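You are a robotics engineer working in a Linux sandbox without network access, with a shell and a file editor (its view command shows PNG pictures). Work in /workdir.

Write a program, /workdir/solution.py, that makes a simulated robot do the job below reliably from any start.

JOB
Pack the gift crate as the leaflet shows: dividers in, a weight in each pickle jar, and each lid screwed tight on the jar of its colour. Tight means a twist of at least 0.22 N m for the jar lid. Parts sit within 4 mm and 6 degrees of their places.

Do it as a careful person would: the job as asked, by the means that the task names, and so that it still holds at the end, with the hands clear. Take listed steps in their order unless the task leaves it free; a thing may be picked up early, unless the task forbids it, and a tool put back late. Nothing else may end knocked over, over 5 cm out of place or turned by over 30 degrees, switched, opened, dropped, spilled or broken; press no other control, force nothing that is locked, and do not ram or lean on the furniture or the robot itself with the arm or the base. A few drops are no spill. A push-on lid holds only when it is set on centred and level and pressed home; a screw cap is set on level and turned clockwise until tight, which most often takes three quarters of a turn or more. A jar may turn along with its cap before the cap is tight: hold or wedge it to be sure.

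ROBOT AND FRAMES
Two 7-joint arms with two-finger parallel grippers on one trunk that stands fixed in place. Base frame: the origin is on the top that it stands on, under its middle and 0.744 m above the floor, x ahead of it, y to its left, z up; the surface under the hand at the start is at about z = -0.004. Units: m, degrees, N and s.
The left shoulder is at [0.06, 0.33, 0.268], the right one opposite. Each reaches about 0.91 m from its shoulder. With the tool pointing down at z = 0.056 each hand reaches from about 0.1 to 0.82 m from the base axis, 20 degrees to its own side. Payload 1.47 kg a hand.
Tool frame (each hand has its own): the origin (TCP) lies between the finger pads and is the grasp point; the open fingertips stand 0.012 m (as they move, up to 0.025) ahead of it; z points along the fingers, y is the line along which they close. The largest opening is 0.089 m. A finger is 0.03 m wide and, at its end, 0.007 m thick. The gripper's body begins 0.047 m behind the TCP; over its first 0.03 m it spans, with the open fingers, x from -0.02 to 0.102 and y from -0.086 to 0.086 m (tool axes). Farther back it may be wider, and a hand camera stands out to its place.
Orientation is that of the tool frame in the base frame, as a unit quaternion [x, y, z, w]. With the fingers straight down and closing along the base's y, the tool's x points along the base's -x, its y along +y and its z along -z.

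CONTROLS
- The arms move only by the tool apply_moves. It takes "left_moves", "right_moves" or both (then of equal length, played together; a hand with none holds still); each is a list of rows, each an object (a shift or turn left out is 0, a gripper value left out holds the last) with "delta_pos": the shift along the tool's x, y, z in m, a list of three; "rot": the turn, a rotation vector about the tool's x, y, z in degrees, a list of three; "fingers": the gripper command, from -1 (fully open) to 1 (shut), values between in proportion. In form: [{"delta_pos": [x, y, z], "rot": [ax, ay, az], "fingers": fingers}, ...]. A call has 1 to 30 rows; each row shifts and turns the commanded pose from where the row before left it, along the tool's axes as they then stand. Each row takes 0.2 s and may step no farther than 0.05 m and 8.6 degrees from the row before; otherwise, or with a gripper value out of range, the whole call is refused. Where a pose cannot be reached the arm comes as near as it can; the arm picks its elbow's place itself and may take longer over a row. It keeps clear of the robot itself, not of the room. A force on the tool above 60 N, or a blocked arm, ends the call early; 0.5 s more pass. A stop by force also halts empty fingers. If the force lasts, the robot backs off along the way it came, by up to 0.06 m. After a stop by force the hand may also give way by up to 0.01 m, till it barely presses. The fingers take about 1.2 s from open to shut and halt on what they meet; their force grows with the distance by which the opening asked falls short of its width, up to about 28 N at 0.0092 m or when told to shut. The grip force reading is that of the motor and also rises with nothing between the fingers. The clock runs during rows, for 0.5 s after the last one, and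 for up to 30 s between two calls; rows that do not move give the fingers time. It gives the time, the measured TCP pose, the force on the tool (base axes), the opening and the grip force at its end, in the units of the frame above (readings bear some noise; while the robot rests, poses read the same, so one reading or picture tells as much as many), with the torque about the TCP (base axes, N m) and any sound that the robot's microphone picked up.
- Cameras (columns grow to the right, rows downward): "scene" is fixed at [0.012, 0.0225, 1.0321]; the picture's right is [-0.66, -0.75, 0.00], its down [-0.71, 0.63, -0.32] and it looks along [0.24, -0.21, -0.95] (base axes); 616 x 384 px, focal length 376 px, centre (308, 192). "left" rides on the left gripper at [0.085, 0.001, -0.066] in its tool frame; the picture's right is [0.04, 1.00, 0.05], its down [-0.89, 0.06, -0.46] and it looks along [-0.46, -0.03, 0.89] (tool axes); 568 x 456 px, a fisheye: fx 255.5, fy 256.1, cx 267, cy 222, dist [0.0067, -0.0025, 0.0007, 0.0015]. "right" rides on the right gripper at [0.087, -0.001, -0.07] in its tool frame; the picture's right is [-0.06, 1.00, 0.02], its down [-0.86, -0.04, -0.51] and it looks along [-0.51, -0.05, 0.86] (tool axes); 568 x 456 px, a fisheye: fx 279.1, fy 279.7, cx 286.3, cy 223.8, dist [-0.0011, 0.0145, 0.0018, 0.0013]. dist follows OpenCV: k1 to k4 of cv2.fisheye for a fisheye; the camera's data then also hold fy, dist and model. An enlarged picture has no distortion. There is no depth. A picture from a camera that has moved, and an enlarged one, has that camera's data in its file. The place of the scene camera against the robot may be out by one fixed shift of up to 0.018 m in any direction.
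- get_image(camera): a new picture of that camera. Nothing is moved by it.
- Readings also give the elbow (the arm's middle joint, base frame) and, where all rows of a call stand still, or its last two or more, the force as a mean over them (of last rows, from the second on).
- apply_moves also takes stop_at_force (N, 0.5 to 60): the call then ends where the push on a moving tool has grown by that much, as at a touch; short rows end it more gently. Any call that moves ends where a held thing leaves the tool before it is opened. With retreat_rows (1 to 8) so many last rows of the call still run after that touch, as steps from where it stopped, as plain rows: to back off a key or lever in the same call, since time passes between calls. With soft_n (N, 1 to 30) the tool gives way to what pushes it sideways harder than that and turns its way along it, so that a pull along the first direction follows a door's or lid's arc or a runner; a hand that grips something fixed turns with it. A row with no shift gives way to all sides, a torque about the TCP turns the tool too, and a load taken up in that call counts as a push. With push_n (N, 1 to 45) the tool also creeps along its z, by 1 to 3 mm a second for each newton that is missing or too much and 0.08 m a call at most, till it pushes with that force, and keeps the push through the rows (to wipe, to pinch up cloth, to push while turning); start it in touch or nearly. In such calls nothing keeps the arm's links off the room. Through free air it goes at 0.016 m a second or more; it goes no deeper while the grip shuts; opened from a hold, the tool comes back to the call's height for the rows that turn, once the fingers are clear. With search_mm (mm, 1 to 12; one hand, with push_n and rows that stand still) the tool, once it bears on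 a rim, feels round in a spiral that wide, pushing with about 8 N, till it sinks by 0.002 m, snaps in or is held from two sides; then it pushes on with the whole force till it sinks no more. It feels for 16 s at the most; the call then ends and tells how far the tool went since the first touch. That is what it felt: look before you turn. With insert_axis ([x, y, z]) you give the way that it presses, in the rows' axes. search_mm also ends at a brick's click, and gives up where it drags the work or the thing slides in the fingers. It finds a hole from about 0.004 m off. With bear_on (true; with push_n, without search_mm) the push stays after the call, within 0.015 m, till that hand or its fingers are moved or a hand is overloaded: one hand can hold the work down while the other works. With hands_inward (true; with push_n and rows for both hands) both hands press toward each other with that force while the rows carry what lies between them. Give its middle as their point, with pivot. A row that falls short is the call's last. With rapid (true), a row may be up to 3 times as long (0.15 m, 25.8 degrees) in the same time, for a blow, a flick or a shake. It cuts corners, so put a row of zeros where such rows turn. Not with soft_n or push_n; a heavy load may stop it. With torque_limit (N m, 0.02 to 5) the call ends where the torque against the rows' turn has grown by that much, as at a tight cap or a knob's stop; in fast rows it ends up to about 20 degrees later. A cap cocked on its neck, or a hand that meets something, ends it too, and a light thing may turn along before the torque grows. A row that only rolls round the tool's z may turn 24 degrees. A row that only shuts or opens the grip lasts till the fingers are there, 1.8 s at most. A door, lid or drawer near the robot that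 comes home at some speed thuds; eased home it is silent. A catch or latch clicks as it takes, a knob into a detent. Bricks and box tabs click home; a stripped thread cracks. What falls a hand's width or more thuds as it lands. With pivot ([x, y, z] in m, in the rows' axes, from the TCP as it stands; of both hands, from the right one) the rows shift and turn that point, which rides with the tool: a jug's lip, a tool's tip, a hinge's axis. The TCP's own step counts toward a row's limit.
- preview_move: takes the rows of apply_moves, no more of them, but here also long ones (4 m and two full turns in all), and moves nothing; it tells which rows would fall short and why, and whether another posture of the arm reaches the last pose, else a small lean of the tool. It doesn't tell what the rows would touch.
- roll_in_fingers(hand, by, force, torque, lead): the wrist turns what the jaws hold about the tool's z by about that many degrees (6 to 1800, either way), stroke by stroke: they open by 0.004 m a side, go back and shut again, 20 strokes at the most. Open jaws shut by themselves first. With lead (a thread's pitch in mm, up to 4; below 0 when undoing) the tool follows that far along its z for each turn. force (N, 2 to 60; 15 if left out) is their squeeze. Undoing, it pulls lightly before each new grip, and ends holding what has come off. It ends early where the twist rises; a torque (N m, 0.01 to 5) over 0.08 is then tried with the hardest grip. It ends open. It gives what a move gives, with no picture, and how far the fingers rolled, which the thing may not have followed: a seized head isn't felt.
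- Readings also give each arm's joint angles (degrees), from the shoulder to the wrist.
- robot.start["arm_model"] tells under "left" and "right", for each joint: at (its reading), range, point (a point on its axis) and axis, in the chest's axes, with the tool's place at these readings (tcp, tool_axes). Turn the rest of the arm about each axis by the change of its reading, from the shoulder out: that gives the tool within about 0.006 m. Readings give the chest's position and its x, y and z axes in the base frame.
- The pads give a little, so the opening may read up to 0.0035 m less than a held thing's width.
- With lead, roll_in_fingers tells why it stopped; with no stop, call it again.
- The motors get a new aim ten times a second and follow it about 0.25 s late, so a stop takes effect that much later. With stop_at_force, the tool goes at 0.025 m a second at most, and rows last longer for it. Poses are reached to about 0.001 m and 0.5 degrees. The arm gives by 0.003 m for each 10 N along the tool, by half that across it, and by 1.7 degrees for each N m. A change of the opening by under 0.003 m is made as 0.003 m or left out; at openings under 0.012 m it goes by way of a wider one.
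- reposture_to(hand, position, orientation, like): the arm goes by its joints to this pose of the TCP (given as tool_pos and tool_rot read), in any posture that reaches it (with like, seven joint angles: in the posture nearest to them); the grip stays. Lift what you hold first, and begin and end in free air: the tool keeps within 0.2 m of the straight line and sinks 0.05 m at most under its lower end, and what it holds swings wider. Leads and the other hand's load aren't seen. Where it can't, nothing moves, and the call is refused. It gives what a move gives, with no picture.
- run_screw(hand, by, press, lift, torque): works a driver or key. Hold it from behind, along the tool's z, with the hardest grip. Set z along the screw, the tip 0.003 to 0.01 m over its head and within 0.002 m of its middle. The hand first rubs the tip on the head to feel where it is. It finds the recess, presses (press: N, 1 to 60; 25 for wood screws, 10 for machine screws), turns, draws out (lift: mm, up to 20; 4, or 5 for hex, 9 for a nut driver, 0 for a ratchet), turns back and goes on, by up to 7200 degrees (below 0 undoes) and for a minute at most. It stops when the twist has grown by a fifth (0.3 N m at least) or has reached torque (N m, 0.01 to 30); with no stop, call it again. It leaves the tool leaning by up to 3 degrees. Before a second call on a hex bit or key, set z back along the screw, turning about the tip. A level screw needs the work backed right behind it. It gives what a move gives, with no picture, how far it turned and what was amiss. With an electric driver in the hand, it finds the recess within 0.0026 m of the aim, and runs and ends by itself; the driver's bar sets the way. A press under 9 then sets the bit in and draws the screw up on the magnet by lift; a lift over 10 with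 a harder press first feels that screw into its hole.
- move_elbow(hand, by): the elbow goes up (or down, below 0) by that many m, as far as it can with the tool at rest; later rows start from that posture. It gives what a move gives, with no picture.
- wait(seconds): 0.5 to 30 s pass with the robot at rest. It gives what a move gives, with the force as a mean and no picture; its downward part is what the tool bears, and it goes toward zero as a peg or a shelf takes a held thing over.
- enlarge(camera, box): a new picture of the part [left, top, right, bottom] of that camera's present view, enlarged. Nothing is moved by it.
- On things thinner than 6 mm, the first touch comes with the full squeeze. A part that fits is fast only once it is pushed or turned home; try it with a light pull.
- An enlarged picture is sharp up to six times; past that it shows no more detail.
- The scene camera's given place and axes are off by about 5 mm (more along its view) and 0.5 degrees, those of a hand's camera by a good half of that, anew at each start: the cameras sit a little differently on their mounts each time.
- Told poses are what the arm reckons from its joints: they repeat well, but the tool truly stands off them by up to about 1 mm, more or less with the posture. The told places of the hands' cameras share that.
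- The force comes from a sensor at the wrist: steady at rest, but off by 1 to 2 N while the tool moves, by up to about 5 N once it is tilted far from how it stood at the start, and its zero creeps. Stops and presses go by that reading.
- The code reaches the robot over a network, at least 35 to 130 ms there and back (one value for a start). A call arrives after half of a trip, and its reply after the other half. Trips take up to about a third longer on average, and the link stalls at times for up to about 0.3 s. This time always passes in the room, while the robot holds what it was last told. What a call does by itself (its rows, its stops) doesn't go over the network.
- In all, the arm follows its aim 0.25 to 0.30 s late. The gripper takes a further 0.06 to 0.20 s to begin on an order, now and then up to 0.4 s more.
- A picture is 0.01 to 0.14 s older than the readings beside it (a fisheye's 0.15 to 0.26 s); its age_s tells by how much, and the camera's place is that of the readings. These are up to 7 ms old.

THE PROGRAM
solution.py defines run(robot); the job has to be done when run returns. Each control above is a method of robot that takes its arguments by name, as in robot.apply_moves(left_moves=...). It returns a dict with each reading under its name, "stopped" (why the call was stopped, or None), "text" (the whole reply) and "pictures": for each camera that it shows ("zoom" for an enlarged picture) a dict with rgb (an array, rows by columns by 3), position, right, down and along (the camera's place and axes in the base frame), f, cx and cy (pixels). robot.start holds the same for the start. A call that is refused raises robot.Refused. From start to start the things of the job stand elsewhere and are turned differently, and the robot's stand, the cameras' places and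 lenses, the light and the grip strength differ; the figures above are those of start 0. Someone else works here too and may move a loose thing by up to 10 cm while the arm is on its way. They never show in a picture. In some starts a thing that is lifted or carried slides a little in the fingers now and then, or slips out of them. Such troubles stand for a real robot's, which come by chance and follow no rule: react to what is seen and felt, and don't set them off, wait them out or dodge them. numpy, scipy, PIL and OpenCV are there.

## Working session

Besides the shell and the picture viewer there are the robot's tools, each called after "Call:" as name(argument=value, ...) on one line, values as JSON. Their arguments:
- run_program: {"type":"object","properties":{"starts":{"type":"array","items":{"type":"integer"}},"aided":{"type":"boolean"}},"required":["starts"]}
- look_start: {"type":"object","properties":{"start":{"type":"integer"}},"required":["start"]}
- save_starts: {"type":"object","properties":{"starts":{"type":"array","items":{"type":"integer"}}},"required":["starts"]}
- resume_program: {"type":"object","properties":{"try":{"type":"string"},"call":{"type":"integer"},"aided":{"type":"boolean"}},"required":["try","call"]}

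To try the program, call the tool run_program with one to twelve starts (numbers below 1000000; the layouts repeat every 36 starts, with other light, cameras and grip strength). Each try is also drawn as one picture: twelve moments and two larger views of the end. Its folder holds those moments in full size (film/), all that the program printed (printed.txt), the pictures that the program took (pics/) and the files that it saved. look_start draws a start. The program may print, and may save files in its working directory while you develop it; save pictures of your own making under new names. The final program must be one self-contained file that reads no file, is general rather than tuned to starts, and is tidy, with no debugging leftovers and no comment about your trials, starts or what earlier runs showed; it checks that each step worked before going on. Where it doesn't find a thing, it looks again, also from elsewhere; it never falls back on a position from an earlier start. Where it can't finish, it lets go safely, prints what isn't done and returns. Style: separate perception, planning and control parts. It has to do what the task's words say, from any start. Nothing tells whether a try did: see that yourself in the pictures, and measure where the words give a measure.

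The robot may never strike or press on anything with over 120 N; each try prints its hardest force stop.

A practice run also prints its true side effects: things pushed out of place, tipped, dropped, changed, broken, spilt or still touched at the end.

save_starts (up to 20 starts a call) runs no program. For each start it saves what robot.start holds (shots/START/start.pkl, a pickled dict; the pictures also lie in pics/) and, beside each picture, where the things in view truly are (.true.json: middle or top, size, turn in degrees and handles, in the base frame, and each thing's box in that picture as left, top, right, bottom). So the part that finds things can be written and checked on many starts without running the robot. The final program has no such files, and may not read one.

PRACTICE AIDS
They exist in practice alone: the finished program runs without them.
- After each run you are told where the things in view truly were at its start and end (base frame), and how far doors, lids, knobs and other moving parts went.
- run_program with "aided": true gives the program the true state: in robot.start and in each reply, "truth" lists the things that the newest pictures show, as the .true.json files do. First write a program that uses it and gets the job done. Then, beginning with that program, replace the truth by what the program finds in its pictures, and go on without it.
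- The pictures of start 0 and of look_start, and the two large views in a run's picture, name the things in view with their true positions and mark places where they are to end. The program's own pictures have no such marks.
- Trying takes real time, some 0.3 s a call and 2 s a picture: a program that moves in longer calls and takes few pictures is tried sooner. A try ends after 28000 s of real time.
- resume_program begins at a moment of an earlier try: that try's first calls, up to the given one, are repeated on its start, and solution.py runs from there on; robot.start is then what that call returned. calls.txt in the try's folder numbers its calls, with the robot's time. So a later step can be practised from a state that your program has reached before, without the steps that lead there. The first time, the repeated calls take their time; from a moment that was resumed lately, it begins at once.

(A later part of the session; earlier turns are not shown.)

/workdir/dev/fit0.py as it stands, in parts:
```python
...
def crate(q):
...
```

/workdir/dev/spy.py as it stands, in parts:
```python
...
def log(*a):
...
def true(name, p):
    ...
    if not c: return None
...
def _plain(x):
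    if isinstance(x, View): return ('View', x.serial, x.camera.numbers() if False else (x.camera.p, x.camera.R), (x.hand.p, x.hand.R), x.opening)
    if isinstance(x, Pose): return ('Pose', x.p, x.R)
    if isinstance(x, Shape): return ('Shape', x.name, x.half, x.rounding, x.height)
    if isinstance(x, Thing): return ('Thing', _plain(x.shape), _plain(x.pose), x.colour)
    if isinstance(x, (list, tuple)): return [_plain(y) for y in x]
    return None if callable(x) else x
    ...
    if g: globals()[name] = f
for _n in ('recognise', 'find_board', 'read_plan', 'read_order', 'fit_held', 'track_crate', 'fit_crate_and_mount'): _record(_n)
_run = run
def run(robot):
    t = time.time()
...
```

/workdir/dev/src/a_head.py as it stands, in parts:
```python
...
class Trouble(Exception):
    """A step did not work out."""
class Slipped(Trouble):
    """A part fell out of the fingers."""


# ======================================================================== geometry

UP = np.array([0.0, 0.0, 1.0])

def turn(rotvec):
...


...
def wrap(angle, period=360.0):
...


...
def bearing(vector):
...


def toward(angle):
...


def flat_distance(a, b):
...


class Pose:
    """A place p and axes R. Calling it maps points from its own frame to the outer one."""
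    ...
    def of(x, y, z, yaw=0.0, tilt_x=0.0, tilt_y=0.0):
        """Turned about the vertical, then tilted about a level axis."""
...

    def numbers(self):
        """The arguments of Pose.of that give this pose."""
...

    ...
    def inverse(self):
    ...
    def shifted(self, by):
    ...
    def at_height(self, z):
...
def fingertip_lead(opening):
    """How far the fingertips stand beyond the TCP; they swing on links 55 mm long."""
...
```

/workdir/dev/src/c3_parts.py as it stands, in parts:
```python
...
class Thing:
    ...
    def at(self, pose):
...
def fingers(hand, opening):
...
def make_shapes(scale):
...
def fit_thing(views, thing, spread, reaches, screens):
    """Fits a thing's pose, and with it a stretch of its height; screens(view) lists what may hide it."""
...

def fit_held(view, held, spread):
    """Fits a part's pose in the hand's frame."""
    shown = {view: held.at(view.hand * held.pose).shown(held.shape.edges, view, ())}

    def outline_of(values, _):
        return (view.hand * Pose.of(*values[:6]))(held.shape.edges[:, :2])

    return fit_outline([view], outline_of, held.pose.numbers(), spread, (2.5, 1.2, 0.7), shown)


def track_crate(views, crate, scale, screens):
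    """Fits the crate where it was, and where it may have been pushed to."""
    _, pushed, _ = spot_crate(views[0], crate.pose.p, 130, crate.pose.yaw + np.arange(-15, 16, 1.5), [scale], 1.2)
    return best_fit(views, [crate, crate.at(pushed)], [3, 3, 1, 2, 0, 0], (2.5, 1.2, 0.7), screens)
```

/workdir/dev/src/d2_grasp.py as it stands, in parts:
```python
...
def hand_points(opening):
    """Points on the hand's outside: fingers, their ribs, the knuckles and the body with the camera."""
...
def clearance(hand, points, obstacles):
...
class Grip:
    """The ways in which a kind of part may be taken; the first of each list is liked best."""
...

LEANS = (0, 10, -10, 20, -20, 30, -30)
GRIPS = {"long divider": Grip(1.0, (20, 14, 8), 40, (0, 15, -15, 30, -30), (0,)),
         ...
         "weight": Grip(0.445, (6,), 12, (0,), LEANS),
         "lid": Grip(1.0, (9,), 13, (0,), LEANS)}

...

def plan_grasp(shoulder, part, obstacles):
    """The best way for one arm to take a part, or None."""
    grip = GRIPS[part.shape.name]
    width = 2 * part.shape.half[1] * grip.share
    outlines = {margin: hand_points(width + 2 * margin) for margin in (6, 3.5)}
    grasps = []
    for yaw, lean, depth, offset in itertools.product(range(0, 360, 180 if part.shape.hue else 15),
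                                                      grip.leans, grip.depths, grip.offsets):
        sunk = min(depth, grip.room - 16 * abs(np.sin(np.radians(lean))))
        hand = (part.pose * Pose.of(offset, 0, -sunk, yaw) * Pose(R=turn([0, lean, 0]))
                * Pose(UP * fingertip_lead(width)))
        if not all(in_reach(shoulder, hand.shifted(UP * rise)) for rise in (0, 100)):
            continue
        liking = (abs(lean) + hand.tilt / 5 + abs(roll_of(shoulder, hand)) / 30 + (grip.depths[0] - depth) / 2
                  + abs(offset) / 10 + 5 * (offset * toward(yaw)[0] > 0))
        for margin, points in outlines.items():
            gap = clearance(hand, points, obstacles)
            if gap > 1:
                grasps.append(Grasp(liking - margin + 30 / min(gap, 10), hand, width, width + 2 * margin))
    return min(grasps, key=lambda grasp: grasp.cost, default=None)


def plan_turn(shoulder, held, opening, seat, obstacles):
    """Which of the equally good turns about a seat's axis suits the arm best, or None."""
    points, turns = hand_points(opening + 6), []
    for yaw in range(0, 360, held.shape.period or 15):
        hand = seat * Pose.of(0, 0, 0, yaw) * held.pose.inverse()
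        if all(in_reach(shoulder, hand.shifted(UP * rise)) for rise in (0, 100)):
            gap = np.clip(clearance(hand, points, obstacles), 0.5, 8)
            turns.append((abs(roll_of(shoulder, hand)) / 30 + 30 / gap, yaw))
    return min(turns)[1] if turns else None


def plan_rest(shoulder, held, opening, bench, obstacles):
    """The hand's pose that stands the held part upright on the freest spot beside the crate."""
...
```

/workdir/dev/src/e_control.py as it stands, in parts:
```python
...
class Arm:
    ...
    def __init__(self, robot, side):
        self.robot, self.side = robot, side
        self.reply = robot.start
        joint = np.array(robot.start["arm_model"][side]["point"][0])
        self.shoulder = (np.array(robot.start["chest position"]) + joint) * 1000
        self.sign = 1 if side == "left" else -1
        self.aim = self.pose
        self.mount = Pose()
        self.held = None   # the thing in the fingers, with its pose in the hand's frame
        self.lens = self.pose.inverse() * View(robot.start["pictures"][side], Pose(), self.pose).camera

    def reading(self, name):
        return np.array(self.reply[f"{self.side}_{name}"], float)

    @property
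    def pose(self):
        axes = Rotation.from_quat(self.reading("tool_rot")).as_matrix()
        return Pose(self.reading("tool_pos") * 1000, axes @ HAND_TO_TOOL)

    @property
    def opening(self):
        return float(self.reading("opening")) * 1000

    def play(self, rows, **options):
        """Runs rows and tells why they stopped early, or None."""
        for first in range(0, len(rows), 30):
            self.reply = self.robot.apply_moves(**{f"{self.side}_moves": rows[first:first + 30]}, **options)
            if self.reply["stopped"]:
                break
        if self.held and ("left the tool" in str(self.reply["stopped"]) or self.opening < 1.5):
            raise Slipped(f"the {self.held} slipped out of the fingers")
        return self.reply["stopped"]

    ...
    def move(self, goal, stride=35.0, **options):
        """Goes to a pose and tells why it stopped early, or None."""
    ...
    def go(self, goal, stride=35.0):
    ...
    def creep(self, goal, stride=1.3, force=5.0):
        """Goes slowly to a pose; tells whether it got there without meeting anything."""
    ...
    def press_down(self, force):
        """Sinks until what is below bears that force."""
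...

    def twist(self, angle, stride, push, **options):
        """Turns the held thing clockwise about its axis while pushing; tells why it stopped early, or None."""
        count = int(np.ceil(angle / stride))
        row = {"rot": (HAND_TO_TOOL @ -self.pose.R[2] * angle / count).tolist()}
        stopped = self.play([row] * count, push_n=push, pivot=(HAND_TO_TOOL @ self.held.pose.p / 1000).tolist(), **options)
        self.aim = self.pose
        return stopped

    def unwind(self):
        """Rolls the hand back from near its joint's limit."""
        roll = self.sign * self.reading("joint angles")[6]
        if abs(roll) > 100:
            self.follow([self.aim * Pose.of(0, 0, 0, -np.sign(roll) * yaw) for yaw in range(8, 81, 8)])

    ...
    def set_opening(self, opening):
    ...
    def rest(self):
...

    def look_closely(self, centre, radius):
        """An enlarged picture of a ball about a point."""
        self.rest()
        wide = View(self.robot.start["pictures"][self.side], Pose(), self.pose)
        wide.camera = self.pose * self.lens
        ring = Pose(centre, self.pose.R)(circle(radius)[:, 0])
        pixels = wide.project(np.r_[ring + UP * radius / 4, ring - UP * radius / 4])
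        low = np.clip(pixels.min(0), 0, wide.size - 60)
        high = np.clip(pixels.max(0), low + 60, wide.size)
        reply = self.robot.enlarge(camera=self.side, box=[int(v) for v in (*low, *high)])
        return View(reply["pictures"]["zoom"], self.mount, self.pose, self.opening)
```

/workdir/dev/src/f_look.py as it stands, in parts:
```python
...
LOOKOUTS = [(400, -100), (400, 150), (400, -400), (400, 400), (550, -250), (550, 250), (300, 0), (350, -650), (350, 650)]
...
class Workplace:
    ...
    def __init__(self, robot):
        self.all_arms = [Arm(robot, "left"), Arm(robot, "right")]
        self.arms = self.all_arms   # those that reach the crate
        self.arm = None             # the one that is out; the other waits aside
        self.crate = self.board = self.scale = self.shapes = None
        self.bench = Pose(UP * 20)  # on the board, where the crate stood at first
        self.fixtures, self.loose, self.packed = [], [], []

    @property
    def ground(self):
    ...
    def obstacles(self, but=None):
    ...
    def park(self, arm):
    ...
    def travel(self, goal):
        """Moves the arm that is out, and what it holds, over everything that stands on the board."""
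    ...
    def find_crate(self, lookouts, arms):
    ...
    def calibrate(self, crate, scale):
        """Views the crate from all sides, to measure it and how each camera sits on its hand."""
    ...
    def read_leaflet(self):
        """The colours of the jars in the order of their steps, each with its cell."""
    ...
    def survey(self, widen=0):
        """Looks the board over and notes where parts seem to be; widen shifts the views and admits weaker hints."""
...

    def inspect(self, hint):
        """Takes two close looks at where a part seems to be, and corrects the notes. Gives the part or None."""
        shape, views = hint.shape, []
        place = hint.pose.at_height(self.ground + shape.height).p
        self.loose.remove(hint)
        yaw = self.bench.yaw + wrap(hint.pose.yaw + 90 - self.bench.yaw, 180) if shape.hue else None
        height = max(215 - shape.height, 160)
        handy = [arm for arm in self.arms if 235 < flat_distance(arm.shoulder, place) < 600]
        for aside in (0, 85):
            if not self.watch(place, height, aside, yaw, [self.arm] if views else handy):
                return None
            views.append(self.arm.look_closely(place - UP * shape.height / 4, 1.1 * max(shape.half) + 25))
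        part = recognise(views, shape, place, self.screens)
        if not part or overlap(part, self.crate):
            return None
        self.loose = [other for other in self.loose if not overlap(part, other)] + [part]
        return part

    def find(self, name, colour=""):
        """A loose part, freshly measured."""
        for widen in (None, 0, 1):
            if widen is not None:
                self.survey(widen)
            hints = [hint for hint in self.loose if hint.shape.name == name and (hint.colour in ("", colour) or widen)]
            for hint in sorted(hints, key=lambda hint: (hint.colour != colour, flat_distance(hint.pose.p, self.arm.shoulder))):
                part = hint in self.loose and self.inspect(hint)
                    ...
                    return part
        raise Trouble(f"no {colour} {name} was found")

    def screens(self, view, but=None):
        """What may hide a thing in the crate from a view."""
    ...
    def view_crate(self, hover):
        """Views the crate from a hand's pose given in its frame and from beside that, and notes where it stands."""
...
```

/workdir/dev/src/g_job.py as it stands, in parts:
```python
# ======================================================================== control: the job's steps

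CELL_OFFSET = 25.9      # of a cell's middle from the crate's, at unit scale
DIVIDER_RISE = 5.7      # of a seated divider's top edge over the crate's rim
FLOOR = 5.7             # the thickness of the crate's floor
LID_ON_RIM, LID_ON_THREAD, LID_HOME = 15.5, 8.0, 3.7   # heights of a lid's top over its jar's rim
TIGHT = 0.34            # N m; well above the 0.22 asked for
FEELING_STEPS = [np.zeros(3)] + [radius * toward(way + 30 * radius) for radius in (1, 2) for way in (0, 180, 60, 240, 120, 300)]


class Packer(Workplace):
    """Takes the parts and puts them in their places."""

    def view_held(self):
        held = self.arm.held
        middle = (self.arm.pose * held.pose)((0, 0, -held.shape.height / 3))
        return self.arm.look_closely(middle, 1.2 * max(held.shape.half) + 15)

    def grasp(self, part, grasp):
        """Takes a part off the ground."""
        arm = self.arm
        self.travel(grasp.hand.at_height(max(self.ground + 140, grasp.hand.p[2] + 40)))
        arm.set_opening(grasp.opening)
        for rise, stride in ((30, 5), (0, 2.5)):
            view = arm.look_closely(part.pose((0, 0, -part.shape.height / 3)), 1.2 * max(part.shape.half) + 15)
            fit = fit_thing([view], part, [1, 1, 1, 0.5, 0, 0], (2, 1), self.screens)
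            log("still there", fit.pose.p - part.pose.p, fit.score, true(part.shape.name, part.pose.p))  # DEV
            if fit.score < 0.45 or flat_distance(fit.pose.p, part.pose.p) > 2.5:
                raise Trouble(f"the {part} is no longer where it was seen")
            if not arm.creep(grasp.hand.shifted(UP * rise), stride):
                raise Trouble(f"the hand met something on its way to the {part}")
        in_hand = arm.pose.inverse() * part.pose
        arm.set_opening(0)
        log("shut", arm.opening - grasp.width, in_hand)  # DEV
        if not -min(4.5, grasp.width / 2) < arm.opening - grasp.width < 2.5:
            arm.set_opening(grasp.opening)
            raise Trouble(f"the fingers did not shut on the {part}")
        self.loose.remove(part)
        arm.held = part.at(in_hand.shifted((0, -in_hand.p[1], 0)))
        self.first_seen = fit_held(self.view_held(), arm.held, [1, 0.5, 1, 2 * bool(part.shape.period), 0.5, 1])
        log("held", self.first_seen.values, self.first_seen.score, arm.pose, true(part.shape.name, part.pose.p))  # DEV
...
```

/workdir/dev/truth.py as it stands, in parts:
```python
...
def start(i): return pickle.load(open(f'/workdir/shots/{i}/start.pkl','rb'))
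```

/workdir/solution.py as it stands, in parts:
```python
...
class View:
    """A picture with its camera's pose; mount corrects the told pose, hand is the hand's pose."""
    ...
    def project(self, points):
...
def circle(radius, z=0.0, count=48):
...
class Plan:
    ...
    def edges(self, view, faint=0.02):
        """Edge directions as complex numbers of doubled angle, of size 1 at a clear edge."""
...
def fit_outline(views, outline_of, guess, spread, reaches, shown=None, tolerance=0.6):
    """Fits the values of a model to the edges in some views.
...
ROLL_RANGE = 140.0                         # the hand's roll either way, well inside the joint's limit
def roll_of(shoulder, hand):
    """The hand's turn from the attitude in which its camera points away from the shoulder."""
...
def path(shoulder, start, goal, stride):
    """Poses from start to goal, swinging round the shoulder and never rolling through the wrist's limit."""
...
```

View /tmp/a.png

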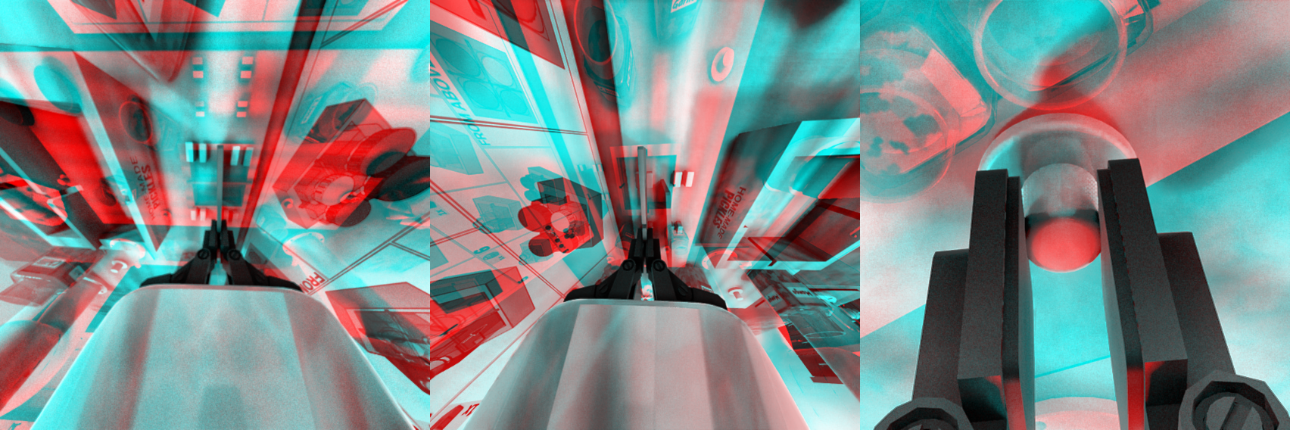

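```bash
cd /workdir/dev; cp -r src src_v1
python3 - <<'EOF'
import re
def sub(f,a,b,n=1):
    s=open('src/'+f).read(); assert s.count(a)>=1,(f,a); open('src/'+f,'w').write(s.replace(a,b) if n==0 else s.replace(a,b,n))
# ---- Arm
sub('e_control.py','''        self.lens = self.pose.inverse() * View(robot.start["pictures"][side], Pose(), self.pose).camera
''','''        self.frame = View(robot.start["pictures"][side], Pose(), Pose())   # the camera's field, in the hand's frame
        self.lens = self.frame.camera = self.pose.inverse() * self.frame.camera
''')
sub('e_control.py','''            raise Slipped(f"the {self.held} slipped out of the fingers")
''','''            part, self.held, self.aim = self.load, None, self.pose
            raise Slipped(part)
''')
sub('e_control.py','''    def play(self, rows''','''    @property
    def load(self):
        """The held thing where it now is."""
        return self.held.at(self.pose * self.held.pose)

    def play(self, rows''')
sub('a_head.py','''    """A part fell out of the fingers."""
''','''    """A part fell out of the fingers."""

    def __init__(self, part):
        super().__init__(f"the {part} slipped out of the fingers")
        self.part = part
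''')
s=open('src/e_control.py').read()
a=s.index('    def twist('); b=s.index('    def unwind')
s=s[:a]+'''    def twist(self, angle, stride, push):
        """Rolls the hand clockwise while it pushes along its fingers."""
        count = int(np.ceil(abs(angle) / stride))
        stopped = self.play([{"rot": [0, 0, angle / count]}] * count, push_n=push)
        self.aim = self.pose if stopped else self.aim.at_height(self.pose.p[2]) * Pose.of(0, 0, 0, -angle)

'''+s[b:]
a=s.index('    def look_closely')
s=s[:a]+'''    def look_closely(self, centre, radius):
        """An enlarged picture of a ball about a point."""
        ring = Pose(centre, self.pose.R)(circle(radius)[:, 0])
        return self.look_at(np.r_[ring + UP * radius / 4, ring - UP * radius / 4])

    def look_at(self, points, margin=0):
        """An enlarged picture of some points."""
        self.rest()
        pixels = self.frame.project(self.pose.inverse()(points))
        low = np.clip(pixels.min(0) - margin, 0, self.frame.size - 60)
        high = np.clip(pixels.max(0) + margin, low + 60, self.frame.size)
        reply = self.robot.enlarge(camera=self.side, box=[int(v) for v in (*low, *high)])
        return View(reply["pictures"]["zoom"], self.mount, self.pose, self.opening)


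'''
open('src/e_control.py','w').write(s)
# ---- in-hand fit
s=open('src/c3_parts.py').read()
a=s.index('def fit_held'); b=s.index('def track_crate')
s=s[:a]+'''def fit_held(view, held, play=1.0):
    """Fits a part's pose in the hand's frame; play is how far it may have slid along the pads."""
    shown = {view: held.at(view.hand * held.pose).shown(held.shape.edges, view, ())}
    spread = [play, 0.5, play, bool(held.shape.period), 0.5, 1]

    def outline_of(values, _):
        return (view.hand * Pose.of(*values[:6]))(held.shape.edges[:, :2])

    return fit_outline([view], outline_of, held.pose.numbers(), spread, (2.5, 1.2, 0.7), shown)


def slide_since(before, view, held):
    """How far a held part has slid since an earlier fit, where a view shows that clearly."""
    if fit_held(view, held.at(before.pose), 0.3).score < before.score - 0.28:
        fit = max((fit_held(view, held.at(before.pose.shifted((x, 0, z))), 2.5)
                   for x, z in itertools.product((-4, 0, 4), (-7, -3, 0, 3, 7))), key=lambda fit: fit.score)
        if fit.score > before.score - 0.12:
            return (fit.pose.p - before.pose.p) * [1, 0, 1]
    return np.zeros(3)


'''+s[b:]
open('src/c3_parts.py','w').write(s)
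# ---- planning
sub('d2_grasp.py','''            gap = np.clip(clearance(hand, points, obstacles), 0.5, 8)
            turns.append((abs(roll_of(shoulder, hand)) / 30 + 30 / gap, yaw))''','''            turns.append((abs(roll_of(shoulder, hand)) / 30 - 4 * min(clearance(hand, points, obstacles), 5), yaw))''')
sub('d2_grasp.py','hand_points(opening + 6), []','hand_points(opening + LET_GO), []')
sub('d2_grasp.py','LEANS = (0,','LET_GO = 5.0   # how far the fingers open to let go\nLEANS = (0,')
sub('d2_grasp.py','"lid": Grip(1.0, (9,)','"lid": Grip(1.0, (8,)')
sub('d2_grasp.py','''def plan_grasp(shoulder, part, obstacles):
    """The best way for one arm to take a part, or None."""''','''def plan_grasp(shoulder, part, obstacles, failed):
    """The best way for one arm to take a part, unlike the hand's poses that failed; or None."""''')
sub('d2_grasp.py','''5 * (offset * toward(yaw)[0] > 0))''','''5 * (offset * toward(yaw)[0] > 0)
                  + 8 * sum(abs(wrap(hand.yaw - other.yaw)) < 50 for other in failed))''')
open('src/d3_steps.py','w').write('''CELL_OFFSET = 25.9      # of a cell's middle from the crate's, at unit scale
DIVIDER_RISE, JAR_RISE = 5.7, 44.0                       # of their tops over the crate's rim
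WEIGHT_RISE, LID_ON_THREAD, LID_HOME = -1.0, 8.0, 3.5    # of their tops over the jar's rim


@dataclass
class Step:
    name: str      # of the part
    colour: str    # of the part, where that matters
    jar: str       # the colour of the jar that takes the part; "" where the crate takes it
    seat: Pose     # in the frame of what takes it

    def __str__(self):
        return f"{self.colour} {self.name}".strip() + (f" for the {self.jar} jar" if self.jar else "")


def plan_steps(cells, scale):
    """The leaflet's steps; cells gives the jars' colours in their order, each with its cell."""
    steps = [Step("long divider", "", "", Pose.of(0, 0, DIVIDER_RISE, 90)),
             Step("short divider", "", "", Pose.of(0, 0, DIVIDER_RISE, 0))]
    steps += [Step("jar", colour, "", Pose.of(*np.multiply(cell, CELL_OFFSET * scale), JAR_RISE))
              for colour, cell in cells.items()]
    steps += [Step("weight", "", colour, Pose(UP * WEIGHT_RISE)) for colour in cells]
    return steps + [Step("lid", colour, colour, Pose(UP * LID_ON_THREAD)) for colour in cells]


''')
# ---- looking
sub('f_look.py','''        self.fixtures, self.loose, self.packed = [], [], []
''','''        self.fixtures, self.loose, self.packed = [], [], []
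        self.failed = {arm: [] for arm in self.arms}   # the grasps that did not work in this step
''')
sub('f_look.py','''        handy = [arm for arm in self.arms if 235 < flat_distance(arm.shoulder, place) < 600]
''','')
sub('f_look.py','[self.arm] if views else handy)','[self.arm] if views else self.handy_arms(place))')
sub('f_look.py','''    def inspect(self, hint):''','''    def handy_arms(self, place):
        """The arms that can take a part at a place from straight above and have not failed to twice."""
        arms = [arm for arm in self.arms if len(self.failed[arm]) < 2 and flat_distance(arm.shoulder, place) < 690]
        if min(flat_distance(arm.shoulder, place) for arm in self.all_arms) < 195:
            return arms
        return [arm for arm in arms if 235 < flat_distance(arm.shoulder, place) < 600] or arms

    def inspect(self, hint):''')
open('src/g_job.py','w').write('''# ======================================================================== control: the job's steps

ROUND_NUDGES = [Pose()] + [Pose(radius * toward(way + 30 * ring)) for ring, radius in enumerate((1.2, 2.1, 2.8))
                           for way in (0, 180, 60, 240, 120, 300)]
SIDE_NUDGES = [0, 0.8, -0.8, 1.5, -1.5, 2.2, -2.2, 0.4, -0.4, 1.1, -1.1, 2.9, -2.9]
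DIVIDER_SLANT = 10.0
TIGHT, TIGHT_ENOUGH = 0.40, 0.28          # N m; both are well above the 0.22 asked for
LIGHT_PUSH, HARDEST_PUSH = 10.0, 42.0     # N, on a lid that is being turned


class Packer(Workplace):
    """Takes the parts and puts them in their places."""

    def __init__(self, robot):
        super().__init__(robot)
        self.todo = None
        self.first_seen = None   # the fit of the held part just after it was taken

    def view_held(self):
        part = self.arm.load
        return self.arm.look_at(part.pose(part.shape.edges[:, 0]), 35)

    def grasp(self, part, grasp):
        """Takes a part off the ground."""
        arm = self.arm
        self.travel(grasp.hand.at_height(max(self.ground + 140, grasp.hand.p[2] + 40)))
        arm.set_opening(grasp.opening)
        for rise, stride in ((30, 5), (0, 2.5)):
            view = arm.look_closely(part.pose((0, 0, -part.shape.height / 3)), 1.2 * max(part.shape.half) + 15)
            fit = fit_thing([view], part, [1, 1, 1, 0.5, 0, 0], (2, 1), self.screens)
            log("still there", fit.pose.p - part.pose.p, fit.score, true(part.shape.name, part.pose.p))  # DEV
            if fit.score < 0.45 or flat_distance(fit.pose.p, part.pose.p) > 2.5:
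                raise Trouble(f"the {part} is no longer where it was seen")
            if not arm.creep(grasp.hand.shifted(UP * rise), stride):
                raise Trouble(f"the hand met something on its way to the {part}")
        in_hand = arm.pose.inverse() * part.pose
        arm.set_opening(0)
        log("shut", arm.opening - grasp.width, in_hand)  # DEV
        if not -min(4.5, grasp.width / 2) < arm.opening - grasp.width < 2.5:
            arm.set_opening(grasp.opening)
            raise Trouble(f"the fingers did not shut on the {part}")
        self.loose.remove(part)
        arm.held = part.at(in_hand.shifted((0, -in_hand.p[1], 0)))
        self.first_seen = fit_held(self.view_held(), arm.held)
        log("held", self.first_seen.values, self.first_seen.score, arm.pose, true(part.shape.name, part.pose.p))  # DEV
        arm.go(arm.aim.shifted(UP * 25), 6)

    def take(self, step):
        part = self.find(step.name, step.colour)
        log("found", part, part.pose, true(step.name, part.pose.p))  # DEV
        grasp = plan_grasp(self.arm.shoulder, part, self.obstacles(part), self.failed[self.arm])
        self.failed[self.arm].append(grasp.hand if grasp else self.arm.pose)
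        if not grasp:
            raise Trouble(f"there is no way to take the {part}")
        log("grasp", grasp.cost, part.pose.inverse() * grasp.hand, grasp.opening - grasp.width)  # DEV
        self.grasp(part, grasp)
        self.failed[self.arm].pop()

    def base_of(self, step):
        """The crate or the jar that takes a step's part."""
        return next((part for part in self.packed if (part.shape.name, part.colour) == ("jar", step.jar)), self.crate)

    def bring_over(self, step):
        """Carries the held part over its place and measures both anew; gives the pose in which it is to end."""
        arm, base = self.arm, self.base_of(step)
        if step.jar and arm.held.pose.tilt > 5:
            raise Trouble(f"the {arm.held} has to be taken straight from above")
        yaw = plan_turn(arm.shoulder, arm.held, arm.opening, base.pose * step.seat, self.obstacles())
        if yaw is None:
            raise Trouble(f"the arm cannot bring the {arm.held} to its place")
        seat = step.seat * Pose.of(0, 0, 0, yaw)
        hover = self.crate.pose.inverse() * base.pose * seat * arm.held.pose.inverse()
        views = self.view_crate(hover.at_height(max(135, 88 + arm.held.shape.height)))
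        if step.jar:
            fit = fit_thing(views, base, [1.5, 1.5, 0.7, 2, 0, 0], (2.5, 1.2, 0.7), lambda view: self.screens(view, base))
            log("jar", fit.values[:4], fit.values[:4] - base.pose.numbers()[:4], fit.support, true("jar", base.pose.p))  # DEV
            if fit.score < 0.4:
                raise Trouble(f"the {base} does not show in its cell")
            base.pose = Pose(fit.pose.p, base.pose.R)
        slide = slide_since(self.first_seen, self.view_held(), arm.held)
        log("slid" if slide.any() else "steady", arm.held, slide, arm.pose, true(arm.held.shape.name, arm.pose.p))  # DEV
        arm.held.pose = arm.held.pose.shifted(slide)
        return base.pose * seat

    def feel_in(self, frame, start, goal, nudges, stride=1.3):
        """Brings the held part from a start to a goal, both given in a frame.

        Where it catches, the hand backs off and tries with the frame nudged. Gives the frame in which it went in.
        """
        arm, first = self.arm, 0
        grip = arm.held.pose.inverse()
        arm.creep(frame * start * grip, 4)
        for nudge in nudges:
            way = path(arm.shoulder, frame * nudge * start * grip, frame * nudge * goal * grip, stride)
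            if nudge is not nudges[0]:
                arm.move(way[first], 2)
            if arm.creep(way[-1], stride, 3.5):
                log("in", arm.held, nudge, (frame * goal).inverse() * arm.load.pose)  # DEV
                return frame * nudge
            log("caught", arm.held, nudge, (frame * goal).inverse() * arm.load.pose)  # DEV
            first = np.argmin([abs(hand.p[2] - 2 * stride - arm.pose.p[2]) for hand in way[:-2]])
            arm.move(way[first], 2)
        raise Trouble(f"the {arm.held} does not go into its place")

    def lower_onto(self, seat, force):
        """Lowers the held part until its seat bears it."""
        arm = self.arm
        if arm.load.pose.p[2] > seat.p[2] + 10:
            arm.creep(seat.shifted(UP * 8) * arm.held.pose.inverse(), 2.5)
        arm.press_down(force)
        log("seated", seat.inverse() * arm.load.pose)  # DEV
        if arm.load.pose.p[2] > seat.p[2] + 10:
            raise Trouble(f"the {arm.held} stops short of its seat")

    def release(self):
        """Opens the fingers a little and draws them off; gives the part as it then stands."""
        arm = self.arm
        part, arm.held = arm.load, None
        self.loose.append(part)
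        arm.set_opening(arm.opening + LET_GO)
        arm.go(arm.aim.shifted(UP * 25), 5)
        return part

    def sits(self, part, step):
        """Looks whether a part sits on its seat, and if so notes it as packed."""
        base = self.base_of(step)
        hover = self.crate.pose.inverse() * Pose.of(*(base.pose * step.seat).p, self.arm.pose.yaw)
        for height in (135, 160):
            views = self.view_crate(hover.at_height(height))
            seat = base.pose * step.seat
            fit = fit_thing(views, part.at(seat), [2, 2, 2, 2 * bool(part.shape.period), 2, 2], (3, 1.5, 0.8),
                            lambda view: self.screens(view, base if step.jar else None))
            miss = seat.inverse() * fit.pose
            log("confirm", part, miss, fit.support, true(part.shape.name, seat.p))  # DEV
            if fit.score > 0.5 and np.hypot(*miss.p[:2]) < 4 and abs(miss.p[2]) < 5 and miss.tilt < 6:
                self.loose.remove(part)
                self.packed.append(part.at(Pose(fit.pose.p, seat.R)))
                return True
        return False

    def set_down(self):
        """Stands the held part on a free spot of the board."""
        arm = self.arm
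        goal = plan_rest(arm.shoulder, arm.held, arm.opening, self.bench, self.obstacles())
        self.travel(goal.shifted(UP * 40))
        arm.creep(goal.shifted(UP * 10), 3)
        arm.creep(goal.shifted(-UP * 5))
        arm.press_down(3)
        self.release()

    def put_divider(self, seat):
        """One end goes into its slot first; then the divider is swung level about that end."""
        held = self.arm.held
        length = 2 * held.shape.half[0]
        end = -np.copysign(1, held.pose.inverse().p[0])
        depth = length / 2 * np.sin(np.radians(DIVIDER_SLANT))
        hinge = seat * Pose((end * length / 2, 0, -DIVIDER_RISE))
        level = Pose((-end * length / 2, 0, held.shape.height - depth))
        slanted = Pose(R=turn([0, end * DIVIDER_SLANT, 0])) * level
        hinge = self.feel_in(hinge, slanted.shifted(UP * (depth + 8)), slanted,
                             [Pose((0, aside, 0)) for aside in SIDE_NUDGES])
        hinge = self.feel_in(hinge * Pose((end, 0, 0)), slanted, level,
                             [Pose.of(0, 0, 0, np.degrees(aside / length)) for aside in SIDE_NUDGES], 0.9)
        self.lower_onto((hinge * level).at_height(seat.p[2]), 8)

    def put_jar(self, seat):
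        self.lower_onto(self.feel_in(seat, Pose(UP * 55), Pose(UP * 28), ROUND_NUDGES), 5)

    def put_weight(self, seat):
        """The fingers do not fit into the neck, so they let go with their tips just over the rim."""
        arm = self.arm
        rise = 2.5 - WEIGHT_RISE + fingertip_lead(arm.opening) + arm.held.pose.p[2]
        self.feel_in(seat, Pose(UP * (arm.held.shape.height + 8)), Pose(UP * rise), ROUND_NUDGES)

    def put_lid(self, seat):
        self.lower_onto(self.feel_in(seat, Pose(UP * 13), Pose(UP * 3), ROUND_NUDGES), 5)

    def press_on_lid(self, lid):
        """Sets the fingertips on a lid's top, with the hand rolled back for a long stroke; gives the top's height."""
        arm = self.arm
        lead = fingertip_lead(arm.opening)
        goal = Pose.of(*(lid.pose.p + UP * lead), bearing(lid.pose.p - arm.shoulder) + ROLL_RANGE)
        arm.go(arm.aim.at_height(goal.p[2] + 12), 5)
        arm.go(goal.shifted(UP * 12))
        if arm.creep(goal.shifted(-UP * 8), 1.5, 3.5):
            raise Trouble(f"the {lid} is not felt on its jar")
        arm.press_down(LIGHT_PUSH)
        return arm.pose.p[2] - lead

    def screw_down(self, lid):
        """Turns a lid tight by its top, since between the lids there is no room for the fingers to go round.

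        The push that gives the fingertips their hold also holds the crate, and the square jar is wedged in its cell.
        """
        arm = self.arm
        arm.set_opening(1.1 * lid.shape.rounding)
        idle = arm.reading("wrist_torque")[2]
        first_top = self.press_on_lid(lid)
        turned, torque, push = 0, 0, LIGHT_PUSH
        while torque < (TIGHT if push < HARDEST_PUSH else TIGHT_ENOUGH):
            if turned > 1100:
                raise Trouble(f"the {lid} does not get tight")
            if roll_of(arm.shoulder, arm.pose) < 10 - ROLL_RANGE:
                self.press_on_lid(lid)
            push = float(np.clip(170 * torque, LIGHT_PUSH, HARDEST_PUSH))
            angle, stride = (10, 2) if torque > 0.09 else (min(roll_of(arm.shoulder, arm.pose) + ROLL_RANGE, 47), 6)
            arm.twist(angle, stride, push)
            turned += angle
            torque = arm.reading("wrist_torque")[2] - idle
            lid.pose = lid.pose.at_height(arm.pose.p[2] - fingertip_lead(arm.opening))
            log("screw", turned, first_top - lid.pose.p[2], torque, arm.reading("wrist_force"), arm.pose.p[:2] - lid.pose.p[:2])  # DEV
        log("tight", lid, turned, first_top - lid.pose.p[2], lid.pose.p[2] - self.base_of(self.todo[0]).pose.p[2], torque, push)  # DEV
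        arm.go(arm.aim.shifted(UP * 25), 5)
        if first_top - lid.pose.p[2] < 1.5:
            raise Trouble(f"the {lid} stuck before it was down")

    def place(self, step):
        """One try at a step; tells whether its part then sits in its place."""
        put = {"jar": self.put_jar, "weight": self.put_weight, "lid": self.put_lid}.get(step.name, self.put_divider)
        try:
            if self.arm.held:
                self.set_down()
            self.take(step)
            put(self.bring_over(step))
            return self.sits(self.release(), step)
        except Slipped as slip:
            log("SLIP", slip, slip.part.pose)  # DEV
            self.loose.append(slip.part)
            return flat_distance(slip.part.pose.p, self.base_of(step).pose(step.seat.p)) < 25 and self.sits(slip.part, step)
        except Trouble as trouble:
            log("TROUBLE", trouble)  # DEV
            return False

    def prepare(self):
        for arm in self.all_arms:
            self.park(arm)
        self.calibrate(*self.find_crate(LOOKOUTS, self.all_arms))
        self.todo = plan_steps(self.read_leaflet(), self.scale)
        self.survey()

    def work(self):
        while self.todo:
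            step = self.todo[0]
            self.failed = {arm: [] for arm in self.all_arms}
            if not any(self.place(step) for _ in range(7)):
                raise Trouble(f"the {step} did not get to its place")
            if step.name == "lid":
                self.screw_down(self.packed[-1])
            self.todo.pop(0)
        self.park(self.arm)


def run(robot):
    packer = Packer(robot)
    packer.prepare()
    packer.work()
''')
sub('f_look.py','''        raise Trouble(f"no {colour} {name} was found")''','''        raise LookupError(f"no {colour} {name} was found")''')
s=open('spy.py').read()
s=s.replace("'fit_held', ","'slide_since', ")
s=s.replace("_run = run\n",'''import io, base64, zlib
_S['states'] = {}
class _P(pickle.Pickler):
    def persistent_id(s, x):
        if isinstance(x, Spy): return 'robot'
        if isinstance(x, type) and x.__module__ == Pose.__module__ and x.__name__ in globals(): return x.__name__
        if isinstance(x, np.ndarray) and x.size > 1e5 or isinstance(x, dict) and 'text' in x: return 'none'
def _load(blob, robot):
    u = pickle.Unpickler(io.BytesIO(zlib.decompress(base64.b64decode(blob))))
    u.persistent_load = lambda k: robot if k == 'robot' else None if k == 'none' else globals()[k]
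    p = u.load()
    for a in p.all_arms: a.reply = robot.start
    p.shapes = make_shapes(p.scale)
    for t in [*p.loose, *p.packed, *(a.held for a in p.all_arms if a.held)]: t.shape = p.shapes[t.shape.name]
    return p
def snapshot(p, tag):
    b = io.BytesIO(); _P(b, 2).dump(p); _S['scale'] = p.scale
    _S['states'][_S['n']] = (tag, base64.b64encode(zlib.compress(b.getvalue())).decode())
_place = Packer.place
def _placed(s, step):
    snapshot(s, str(step)); log('STEP', step); return _place(s, step)
Packer.place = _placed
_run = run
''')
s=s.replace("    if isinstance(x, Pose): return ('Pose'","    if isinstance(x, Fit): return ('Fit', x.values, x.support)\n    if isinstance(x, Pose): return ('Pose'")
open('spy.py','w').write(s)
open('resume.py','w').write('''"""resume.py RUN [call [body.py]]"""
import sys,pickle,os
S=pickle.load(open(f'/workdir/runs/{sys.argv[1]}/rec.pkl','rb'))['states']
if len(sys.argv)<3: print({k:v[0] for k,v in S.items()}); sys.exit()
n=int(sys.argv[2]); body=open('/workdir/dev/'+sys.argv[3]).read() if len(sys.argv)>3 else 'def body(p): p.work()\\n'
open('/workdir/dev/_r.py','w').write('\\n\\n%s\\ndef run(robot):\\n    _S["n"] = %d\\n    body(_load(%r, robot))\\n'%(body,n,S[n][1]))
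os.system('/workdir/dev/build.sh _r.py')
''')
EOF
./build.sh
```

```text
1531 ../solution.py
```

Call:
run_program(starts=[7,10], aided=true)

```text
start 7: the program ran to its end; ended at 1005 s after 658 calls; force stops 0; side effects: jar lime lid is still touched; picture: runs/016_start7/film.png
truly, at the start (base frame, m): long divider middle [0.517, -0.005, 0.03], turned 94.0 degrees; short divider middle [0.46, -0.008, 0.03], turned 89.0 degrees; lime pickle jar middle [0.308, -0.16, 0.048], turned 57.0 degrees; pickle weight middle [0.292, 0.082, 0.016], turned 114.0 degrees; mango pickle jar middle [0.496, -0.15, 0.048], turned 93.0 degrees; pickle weight middle [0.258, -0.245, 0.016], turned -107.0 degrees; chilli pickle jar middle [0.498, 0.103, 0.048], turned -14.0 degrees; pickle weight middle [0.329, 0.233, 0.016], turned -167.0 degrees; garlic pickle jar middle [0.259, 0.199, 0.048], turned -28.0 degrees; pickle weight middle [0.306, -0.296, 0.016], turned -150.0 degrees; jar lid middle [0.365, -0.373, 0.014], turned -16.0 degrees; jar lid middle [0.526, -0.321, 0.014], turned -88.0 degrees; jar lid middle [0.5, 0.285, 0.014], turned -20.0 degrees; jar lid middle [0.44, 0.383, 0.002], turned 173.0 degrees; gift crate middle [0.37, -0.014, 0.029], turned -86.0 degrees; pickle crate board middle [0.379, -0.014, 0.008], turned -86.0 degrees
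truly, at the end (base frame, m): long divider middle [0.374, -0.01, 0.036], turned 93.0 degrees; short divider middle [0.374, -0.01, 0.036], turned 3.0 degrees; lime pickle jar middle [0.398, 0.019, 0.054], turned 93.0 degrees; pickle weight middle [0.349, -0.039, 0.084], turned -34.0 degrees; mango pickle jar middle [0.348, -0.039, 0.054], turned 93.0 degrees; pickle weight middle [0.402, -0.037, 0.084], turned -86.0 degrees; chilli pickle jar middle [0.345, 0.015, 0.054], turned -87.0 degrees; pickle weight middle [0.397, 0.02, 0.084], turned 165.0 degrees; garlic pickle jar middle [0.403, -0.035, 0.054], turned 3.0 degrees; pickle weight middle [0.345, 0.014, 0.084], turned -118.0 degrees; jar lid middle [0.398, 0.019, 0.092], turned 109.0 degrees; jar lid middle [0.526, -0.32, 0.014], turned -88.0 degrees; jar lid middle [0.5, 0.286, 0.014], turned -20.0 degrees; jar lid middle [0.44, 0.383, 0.002], turned 173.0 degrees; gift crate middle [0.374, -0.01, 0.029], turned -87.0 degrees; pickle crate board middle [0.38, -0.013, 0.008], turned -86.0 degrees
 get to [399.  18. 148.]: stopped in row 8 (right hand): the held thing left the tool; the commanded pose is now the measured one

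start 10: the program ran to its end; ended at 1005 s after 667 calls; force stops 0; side effects: jar garlic lid is still touched; picture: runs/016_start10/film.png
truly, at the start (base frame, m): long divider middle [0.483, -0.03, 0.024], turned 84.0 degrees; short divider middle [0.441, -0.026, 0.024], turned 84.0 degrees; garlic pickle jar middle [0.295, 0.114, 0.042], turned 126.0 degrees; pickle weight middle [0.318, 0.229, 0.011], turned 132.0 degrees; mango pickle jar middle [0.243, -0.15, 0.042], turned -117.0 degrees; pickle weight middle [0.29, -0.23, 0.011], turned -55.0 degrees; chilli pickle jar middle [0.431, 0.145, 0.042], turned -135.0 degrees; pickle weight middle [0.511, 0.3, 0.011], turned -128.0 degrees; lime pickle jar middle [0.424, -0.129, 0.042], turned 166.0 degrees; pickle weight middle [0.233, -0.373, 0.011], turned 166.0 degrees; jar lid middle [0.424, -0.316, 0.009], turned 5.0 degrees; jar lid middle [0.487, -0.322, 0.005], turned -166.0 degrees; jar lid middle [0.32, 0.298, 0.009], turned -12.0 degrees; jar lid middle [0.43, 0.237, 0.009], turned 66.0 degrees; gift crate middle [0.328, -0.015, 0.023], turned -96.0 degrees; pickle crate board middle [0.338, -0.016, 0.003], turned -96.0 degrees
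truly, at the end (base frame, m): long divider middle [0.329, -0.01, 0.03], turned 84.0 degrees; short divider middle [0.33, -0.01, 0.03], turned -6.0 degrees; garlic pickle jar middle [0.361, 0.016, 0.048], turned 81.0 degrees; pickle weight middle [0.303, 0.021, 0.077], turned 101.0 degrees; mango pickle jar middle [0.299, -0.036, 0.048], turned -96.0 degrees; pickle weight middle [0.36, 0.014, 0.077], turned -28.0 degrees; chilli pickle jar middle [0.304, 0.021, 0.048], turned 176.0 degrees; pickle weight middle [0.354, -0.042, 0.077], turned -177.0 degrees; lime pickle jar middle [0.356, -0.042, 0.048], turned 171.0 degrees; pickle weight middle [0.298, -0.037, 0.077], turned -133.0 degrees; jar lid middle [0.361, 0.016, 0.084], turned 17.0 degrees; jar lid middle [0.488, -0.322, 0.005], turned -167.0 degrees; jar lid middle [0.32, 0.299, 0.009], turned -12.0 degrees; jar lid middle [0.43, 0.237, 0.009], turned 66.0 degrees; gift crate middle [0.33, -0.01, 0.023], turned -96.0 degrees; pickle crate board middle [0.338, -0.016, 0.003], turned -96.0 degrees
 get to [362.  12. 140.]: stopped in row 3 (right hand): the held thing left the tool; the commanded pose is now the measured one
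```

```bash
cd /workdir; cat > dev/lg <<'EOF'
#!/bin/sh
# lg RUN PATTERN [width] [from] [to]
awk -v a=${4:-0} -v b=${5:-99999} '$1+0>=a && $1+0<=b' /workdir/runs/$1/log.txt | grep -E "$2" | sed -E "s/ t[0-9]+ p/ p/; s/'insert_axis': \[[^]]*\]//; s/the force on the tool changed.*/FORCE/; s/stopped in row/row/; s/ \((left|right) hand\)//; s/'stop_at_force'/sf/; s/ apply//" | cut -c1-${3:-150}
EOF
chmod +x dev/lg; dev/lg 016_start7 "p[0-9]+ (caught|in |seated|slid|SLIP|TROUBLE|screw|tight)" 120; dev/lg 016_start7 . 170 655 660; dev/lg 016_start10 "p[0-9]+ (caught|slid|SLIP|TROUBLE|screw|tight)" 120;  dev/lg 016_start10 . 170 664 670
```

```text
149 p42 in long divider [0.00 0.00 0.00 0.00 0.00 0.00] [0.15 -0.28 0.33 -0.05 -0.02 0.15]
152 p42 in long divider [0.00 0.00 0.00 0.00 0.00 0.00] [-0.08 -0.07 -0.28 -0.23 0.16 -0.17]
154 p42 seated [0.88 -0.35 7.79 -0.15 0.01 0.16]
197 p52 in short divider [0.00 0.00 0.00 0.00 0.00 0.00] [-0.64 0.09 -0.34 -0.08 0.12 -0.17]
200 p52 in short divider [0.00 0.00 0.00 0.00 0.00 0.00] [0.03 -0.56 -0.02 -0.00 0.04 0.19]
202 p52 seated [0.92 0.88 2.56 -0.00 -0.08 0.20]
243 p62 in green jar [0.00 0.00 0.00 0.00 0.00 0.00] [-0.23 -0.23 -0.45 -0.12 -0.12 -0.09]
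245 p62 seated [0.25 -0.97 0.35 0.04 -0.17 -0.25]
287 p72 in yellow jar [0.00 0.00 0.00 0.00 0.00 0.00] [-0.06 -0.31 1.47 0.07 -0.12 -0.01]
291 p72 seated [0.38 0.09 -2.23 -0.04 0.00 -0.12]
340 p84 in red jar [0.00 0.00 0.00 0.00 0.00 0.00] [0.08 -0.39 0.16 0.15 0.23 -0.23]
342 p84 seated [0.42 -1.08 0.07 -0.26 -0.16 -0.09]
379 p94 slid purple jar [0.21 0.00 -5.30] [400.4 -38.0 221.7 3.78 0.12 -0.11] TRUE garlic [401. -38.] top 208 yaw 4.0 ti
383 p94 in purple jar [0.00 0.00 0.00 0.00 0.00 0.00] [0.68 -0.34 0.29 -0.05 -0.15 0.00]
386 p94 seated [0.05 -0.40 -0.81 -0.05 -0.14 0.12]
428 p104 in weight [0.00 0.00 0.00 0.00 0.00 0.00] [-0.45 -0.01 0.02 -0.20 -0.13 0.10]
469 p114 SLIP the weight slipped out of the fingers [347.1 -42.3 103.6 -146.3 -0.03 -0.16]
498 p121 TROUBLE the weight has to be taken straight from above
540 p129 in weight [0.00 0.00 0.00 0.00 0.00 0.00] [0.03 -0.29 0.29 -0.04 0.38 0.20]
583 p139 in weight [0.00 0.00 0.00 0.00 0.00 0.00] [-0.03 0.07 0.44 0.02 -0.09 0.13]
625 p149 in green lid [0.00 0.00 0.00 0.00 0.00 0.00] [-0.07 0.36 -0.14 0.02 -0.11 0.01]
626 p149 seated [0.88 0.06 -0.44 0.12 -0.03 -0.06]
642 p151 screw 47 0.20 0.04 [-0.40 -1.90 9.80] [1.82 0.11]
643 p151 screw 94 1.00 0.05 [-1.70 -3.80 10.5] [1.22 -0.89]
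644 p151 screw 141 1.30 0.03 [-4.00 -3.90 9.80] [0.32 -0.39]
645 p151 screw 188 1.90 0.04 [-4.10 -1.30 10.5] [0.02 1.11]
646 p151 screw 235 2.01 -0.01 [-2.50 0.30 9.10] [0.32 1.61]
647 p151 screw 279.71 2.21 0.11 [-2.10 -0.40 10.4] [1.32 1.51]
654 p151 screw 289.71 2.68 0.18 [-2.40 -2.90 17.9] [1.82 2.41]
655 p151 screw 299.71 2.78 0.22 [-4.00 -4.90 28.6] [3.92 3.41]
656 p151 screw 309.71 3.07 0.34 [-5.40 -7.60 36.4] [4.62 3.81]
657 p151 screw 319.71 3.17 0.38 [-3.80 -9.00 42.0] [6.92 3.91]
657 p151 tight green lid 319.71 3.17 2.68 0.38 42.00
655 p151   > r 5 {'push_n': 30.599999999999998} [402.4 20.7 122.9] F [-4.00 -4.90 28.6] M [-0.42 0.27 0.22] w 21.90  
655 p151 screw 299.71 2.78 0.22 [-4.00 -4.90 28.6] [3.92 3.41]
656 p151   > r 5 {'push_n': 37.4} [403.1 21.1 122.6] F [-5.40 -7.60 36.4] M [-0.51 0.37 0.34] w 22.40  
656 p151 screw 309.71 3.07 0.34 [-5.40 -7.60 36.4] [4.62 3.81]
657 p151   > r 5 {'push_n': 42.0} [405.4 21.2 122.5] F [-3.80 -9.00 42.0] M [-0.66 0.39 0.38] w 22.80  
657 p151 screw 319.71 3.17 0.38 [-3.80 -9.00 42.0] [6.92 3.91]
657 p151 tight green lid 319.71 3.17 2.68 0.38 42.00
658 p151   > r 8  [399.6 18.9 123.3] F [0.50 1.40 -0.10] M [-0.15 0.02 0.00] w 24.50 row 8: the held thing left the tool 
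658 p151 Traceback (most recent call last):
658 p151 END real 1085.15 cpu 53.40
421 p103 TROUBLE the weight has to be taken straight from above
543 p131 slid weight [0.87 0.00 -0.98] [305.2 16.4 179.3 -50.6 -0.31 -0.11] TRUE pickle [305.  17.] top 157 yaw 100.0 ti
646 p153 screw 47 0.59 0.04 [-1.20 -2.80 10.0] [0.24 0.48]
647 p153 screw 94 0.99 0.06 [-0.80 -3.30 10.1] [0.14 0.18]
648 p153 screw 141 1.29 0.05 [-1.80 -3.10 8.40] [0.14 0.58]
649 p153 screw 188 1.79 0.05 [-1.50 -2.60 8.40] [-0.26 0.78]
650 p153 screw 235 2.29 0.05 [-2.50 -2.50 9.70] [-0.36 1.08]
651 p153 screw 279.88 2.79 0.04 [-2.30 -2.70 10.1] [-0.06 1.38]
658 p153 screw 326.88 3.39 0.04 [-3.70 -0.70 8.70] [-0.46 1.28]
659 p153 screw 373.88 3.70 0.09 [-1.40 -0.10 8.90] [-0.06 2.08]
660 p153 screw 420.88 4.07 0.19 [2.30 -2.00 14.0] [3.54 1.98]
661 p153 screw 430.88 4.28 0.10 [-1.50 -6.80 31.3] [5.94 2.28]
662 p153 screw 440.88 4.13 0.22 [5.50 -2.10 17.7] [6.04 2.68]
663 p153 screw 450.88 4.50 0.35 [2.20 -8.80 37.8] [8.84 3.08]
664 p153 screw 460.88 5.14 0.25 [3.10 -10.9 41.7] [10.4 2.28]
665 p153 screw 470.88 4.65 0.24 [3.90 -10.8 41.1] [11.0 1.88]
666 p153 screw 480.88 4.63 0.40 [5.40 -13.0 42.6] [11.7 1.78]
666 p153 tight purple lid 480.88 4.63 3.23 0.40 40.80
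664 p153   > r 5 {'push_n': 42.0} [373.5 14.5 114.1] F [3.10 -10.9 41.7] M [-0.68 0.26 0.29] w 29.20  
664 p153 screw 460.88 5.14 0.25 [3.10 -10.9 41.7] [10.4 2.28]
665 p153   > r 5 {'push_n': 42.0} [374.1 14.1 114.8] F [3.90 -10.8 41.1] M [-0.60 0.17 0.28] w 23.70  
665 p153 screw 470.88 4.65 0.24 [3.90 -10.8 41.1] [11.0 1.88]
666 p153   > r 5 {'push_n': 40.800000000000004} [374.8 14.0 114.8] F [5.40 -13.0 42.6] M [-0.70 0.37 0.44] w 24.40  
666 p153 screw 480.88 4.63 0.40 [5.40 -13.0 42.6] [11.7 1.78]
666 p153 tight purple lid 480.88 4.63 3.23 0.40 40.80
667 p153   > r 8  [374.1 14.6 115.2] F [-2.30 -2.30 8.70] M [-0.03 0.16 0.10] w 26.30 row 3: the held thing left the tool 
667 p153 Traceback (most recent call last):
667 p153 END real 1077.30 cpu 54.56
```

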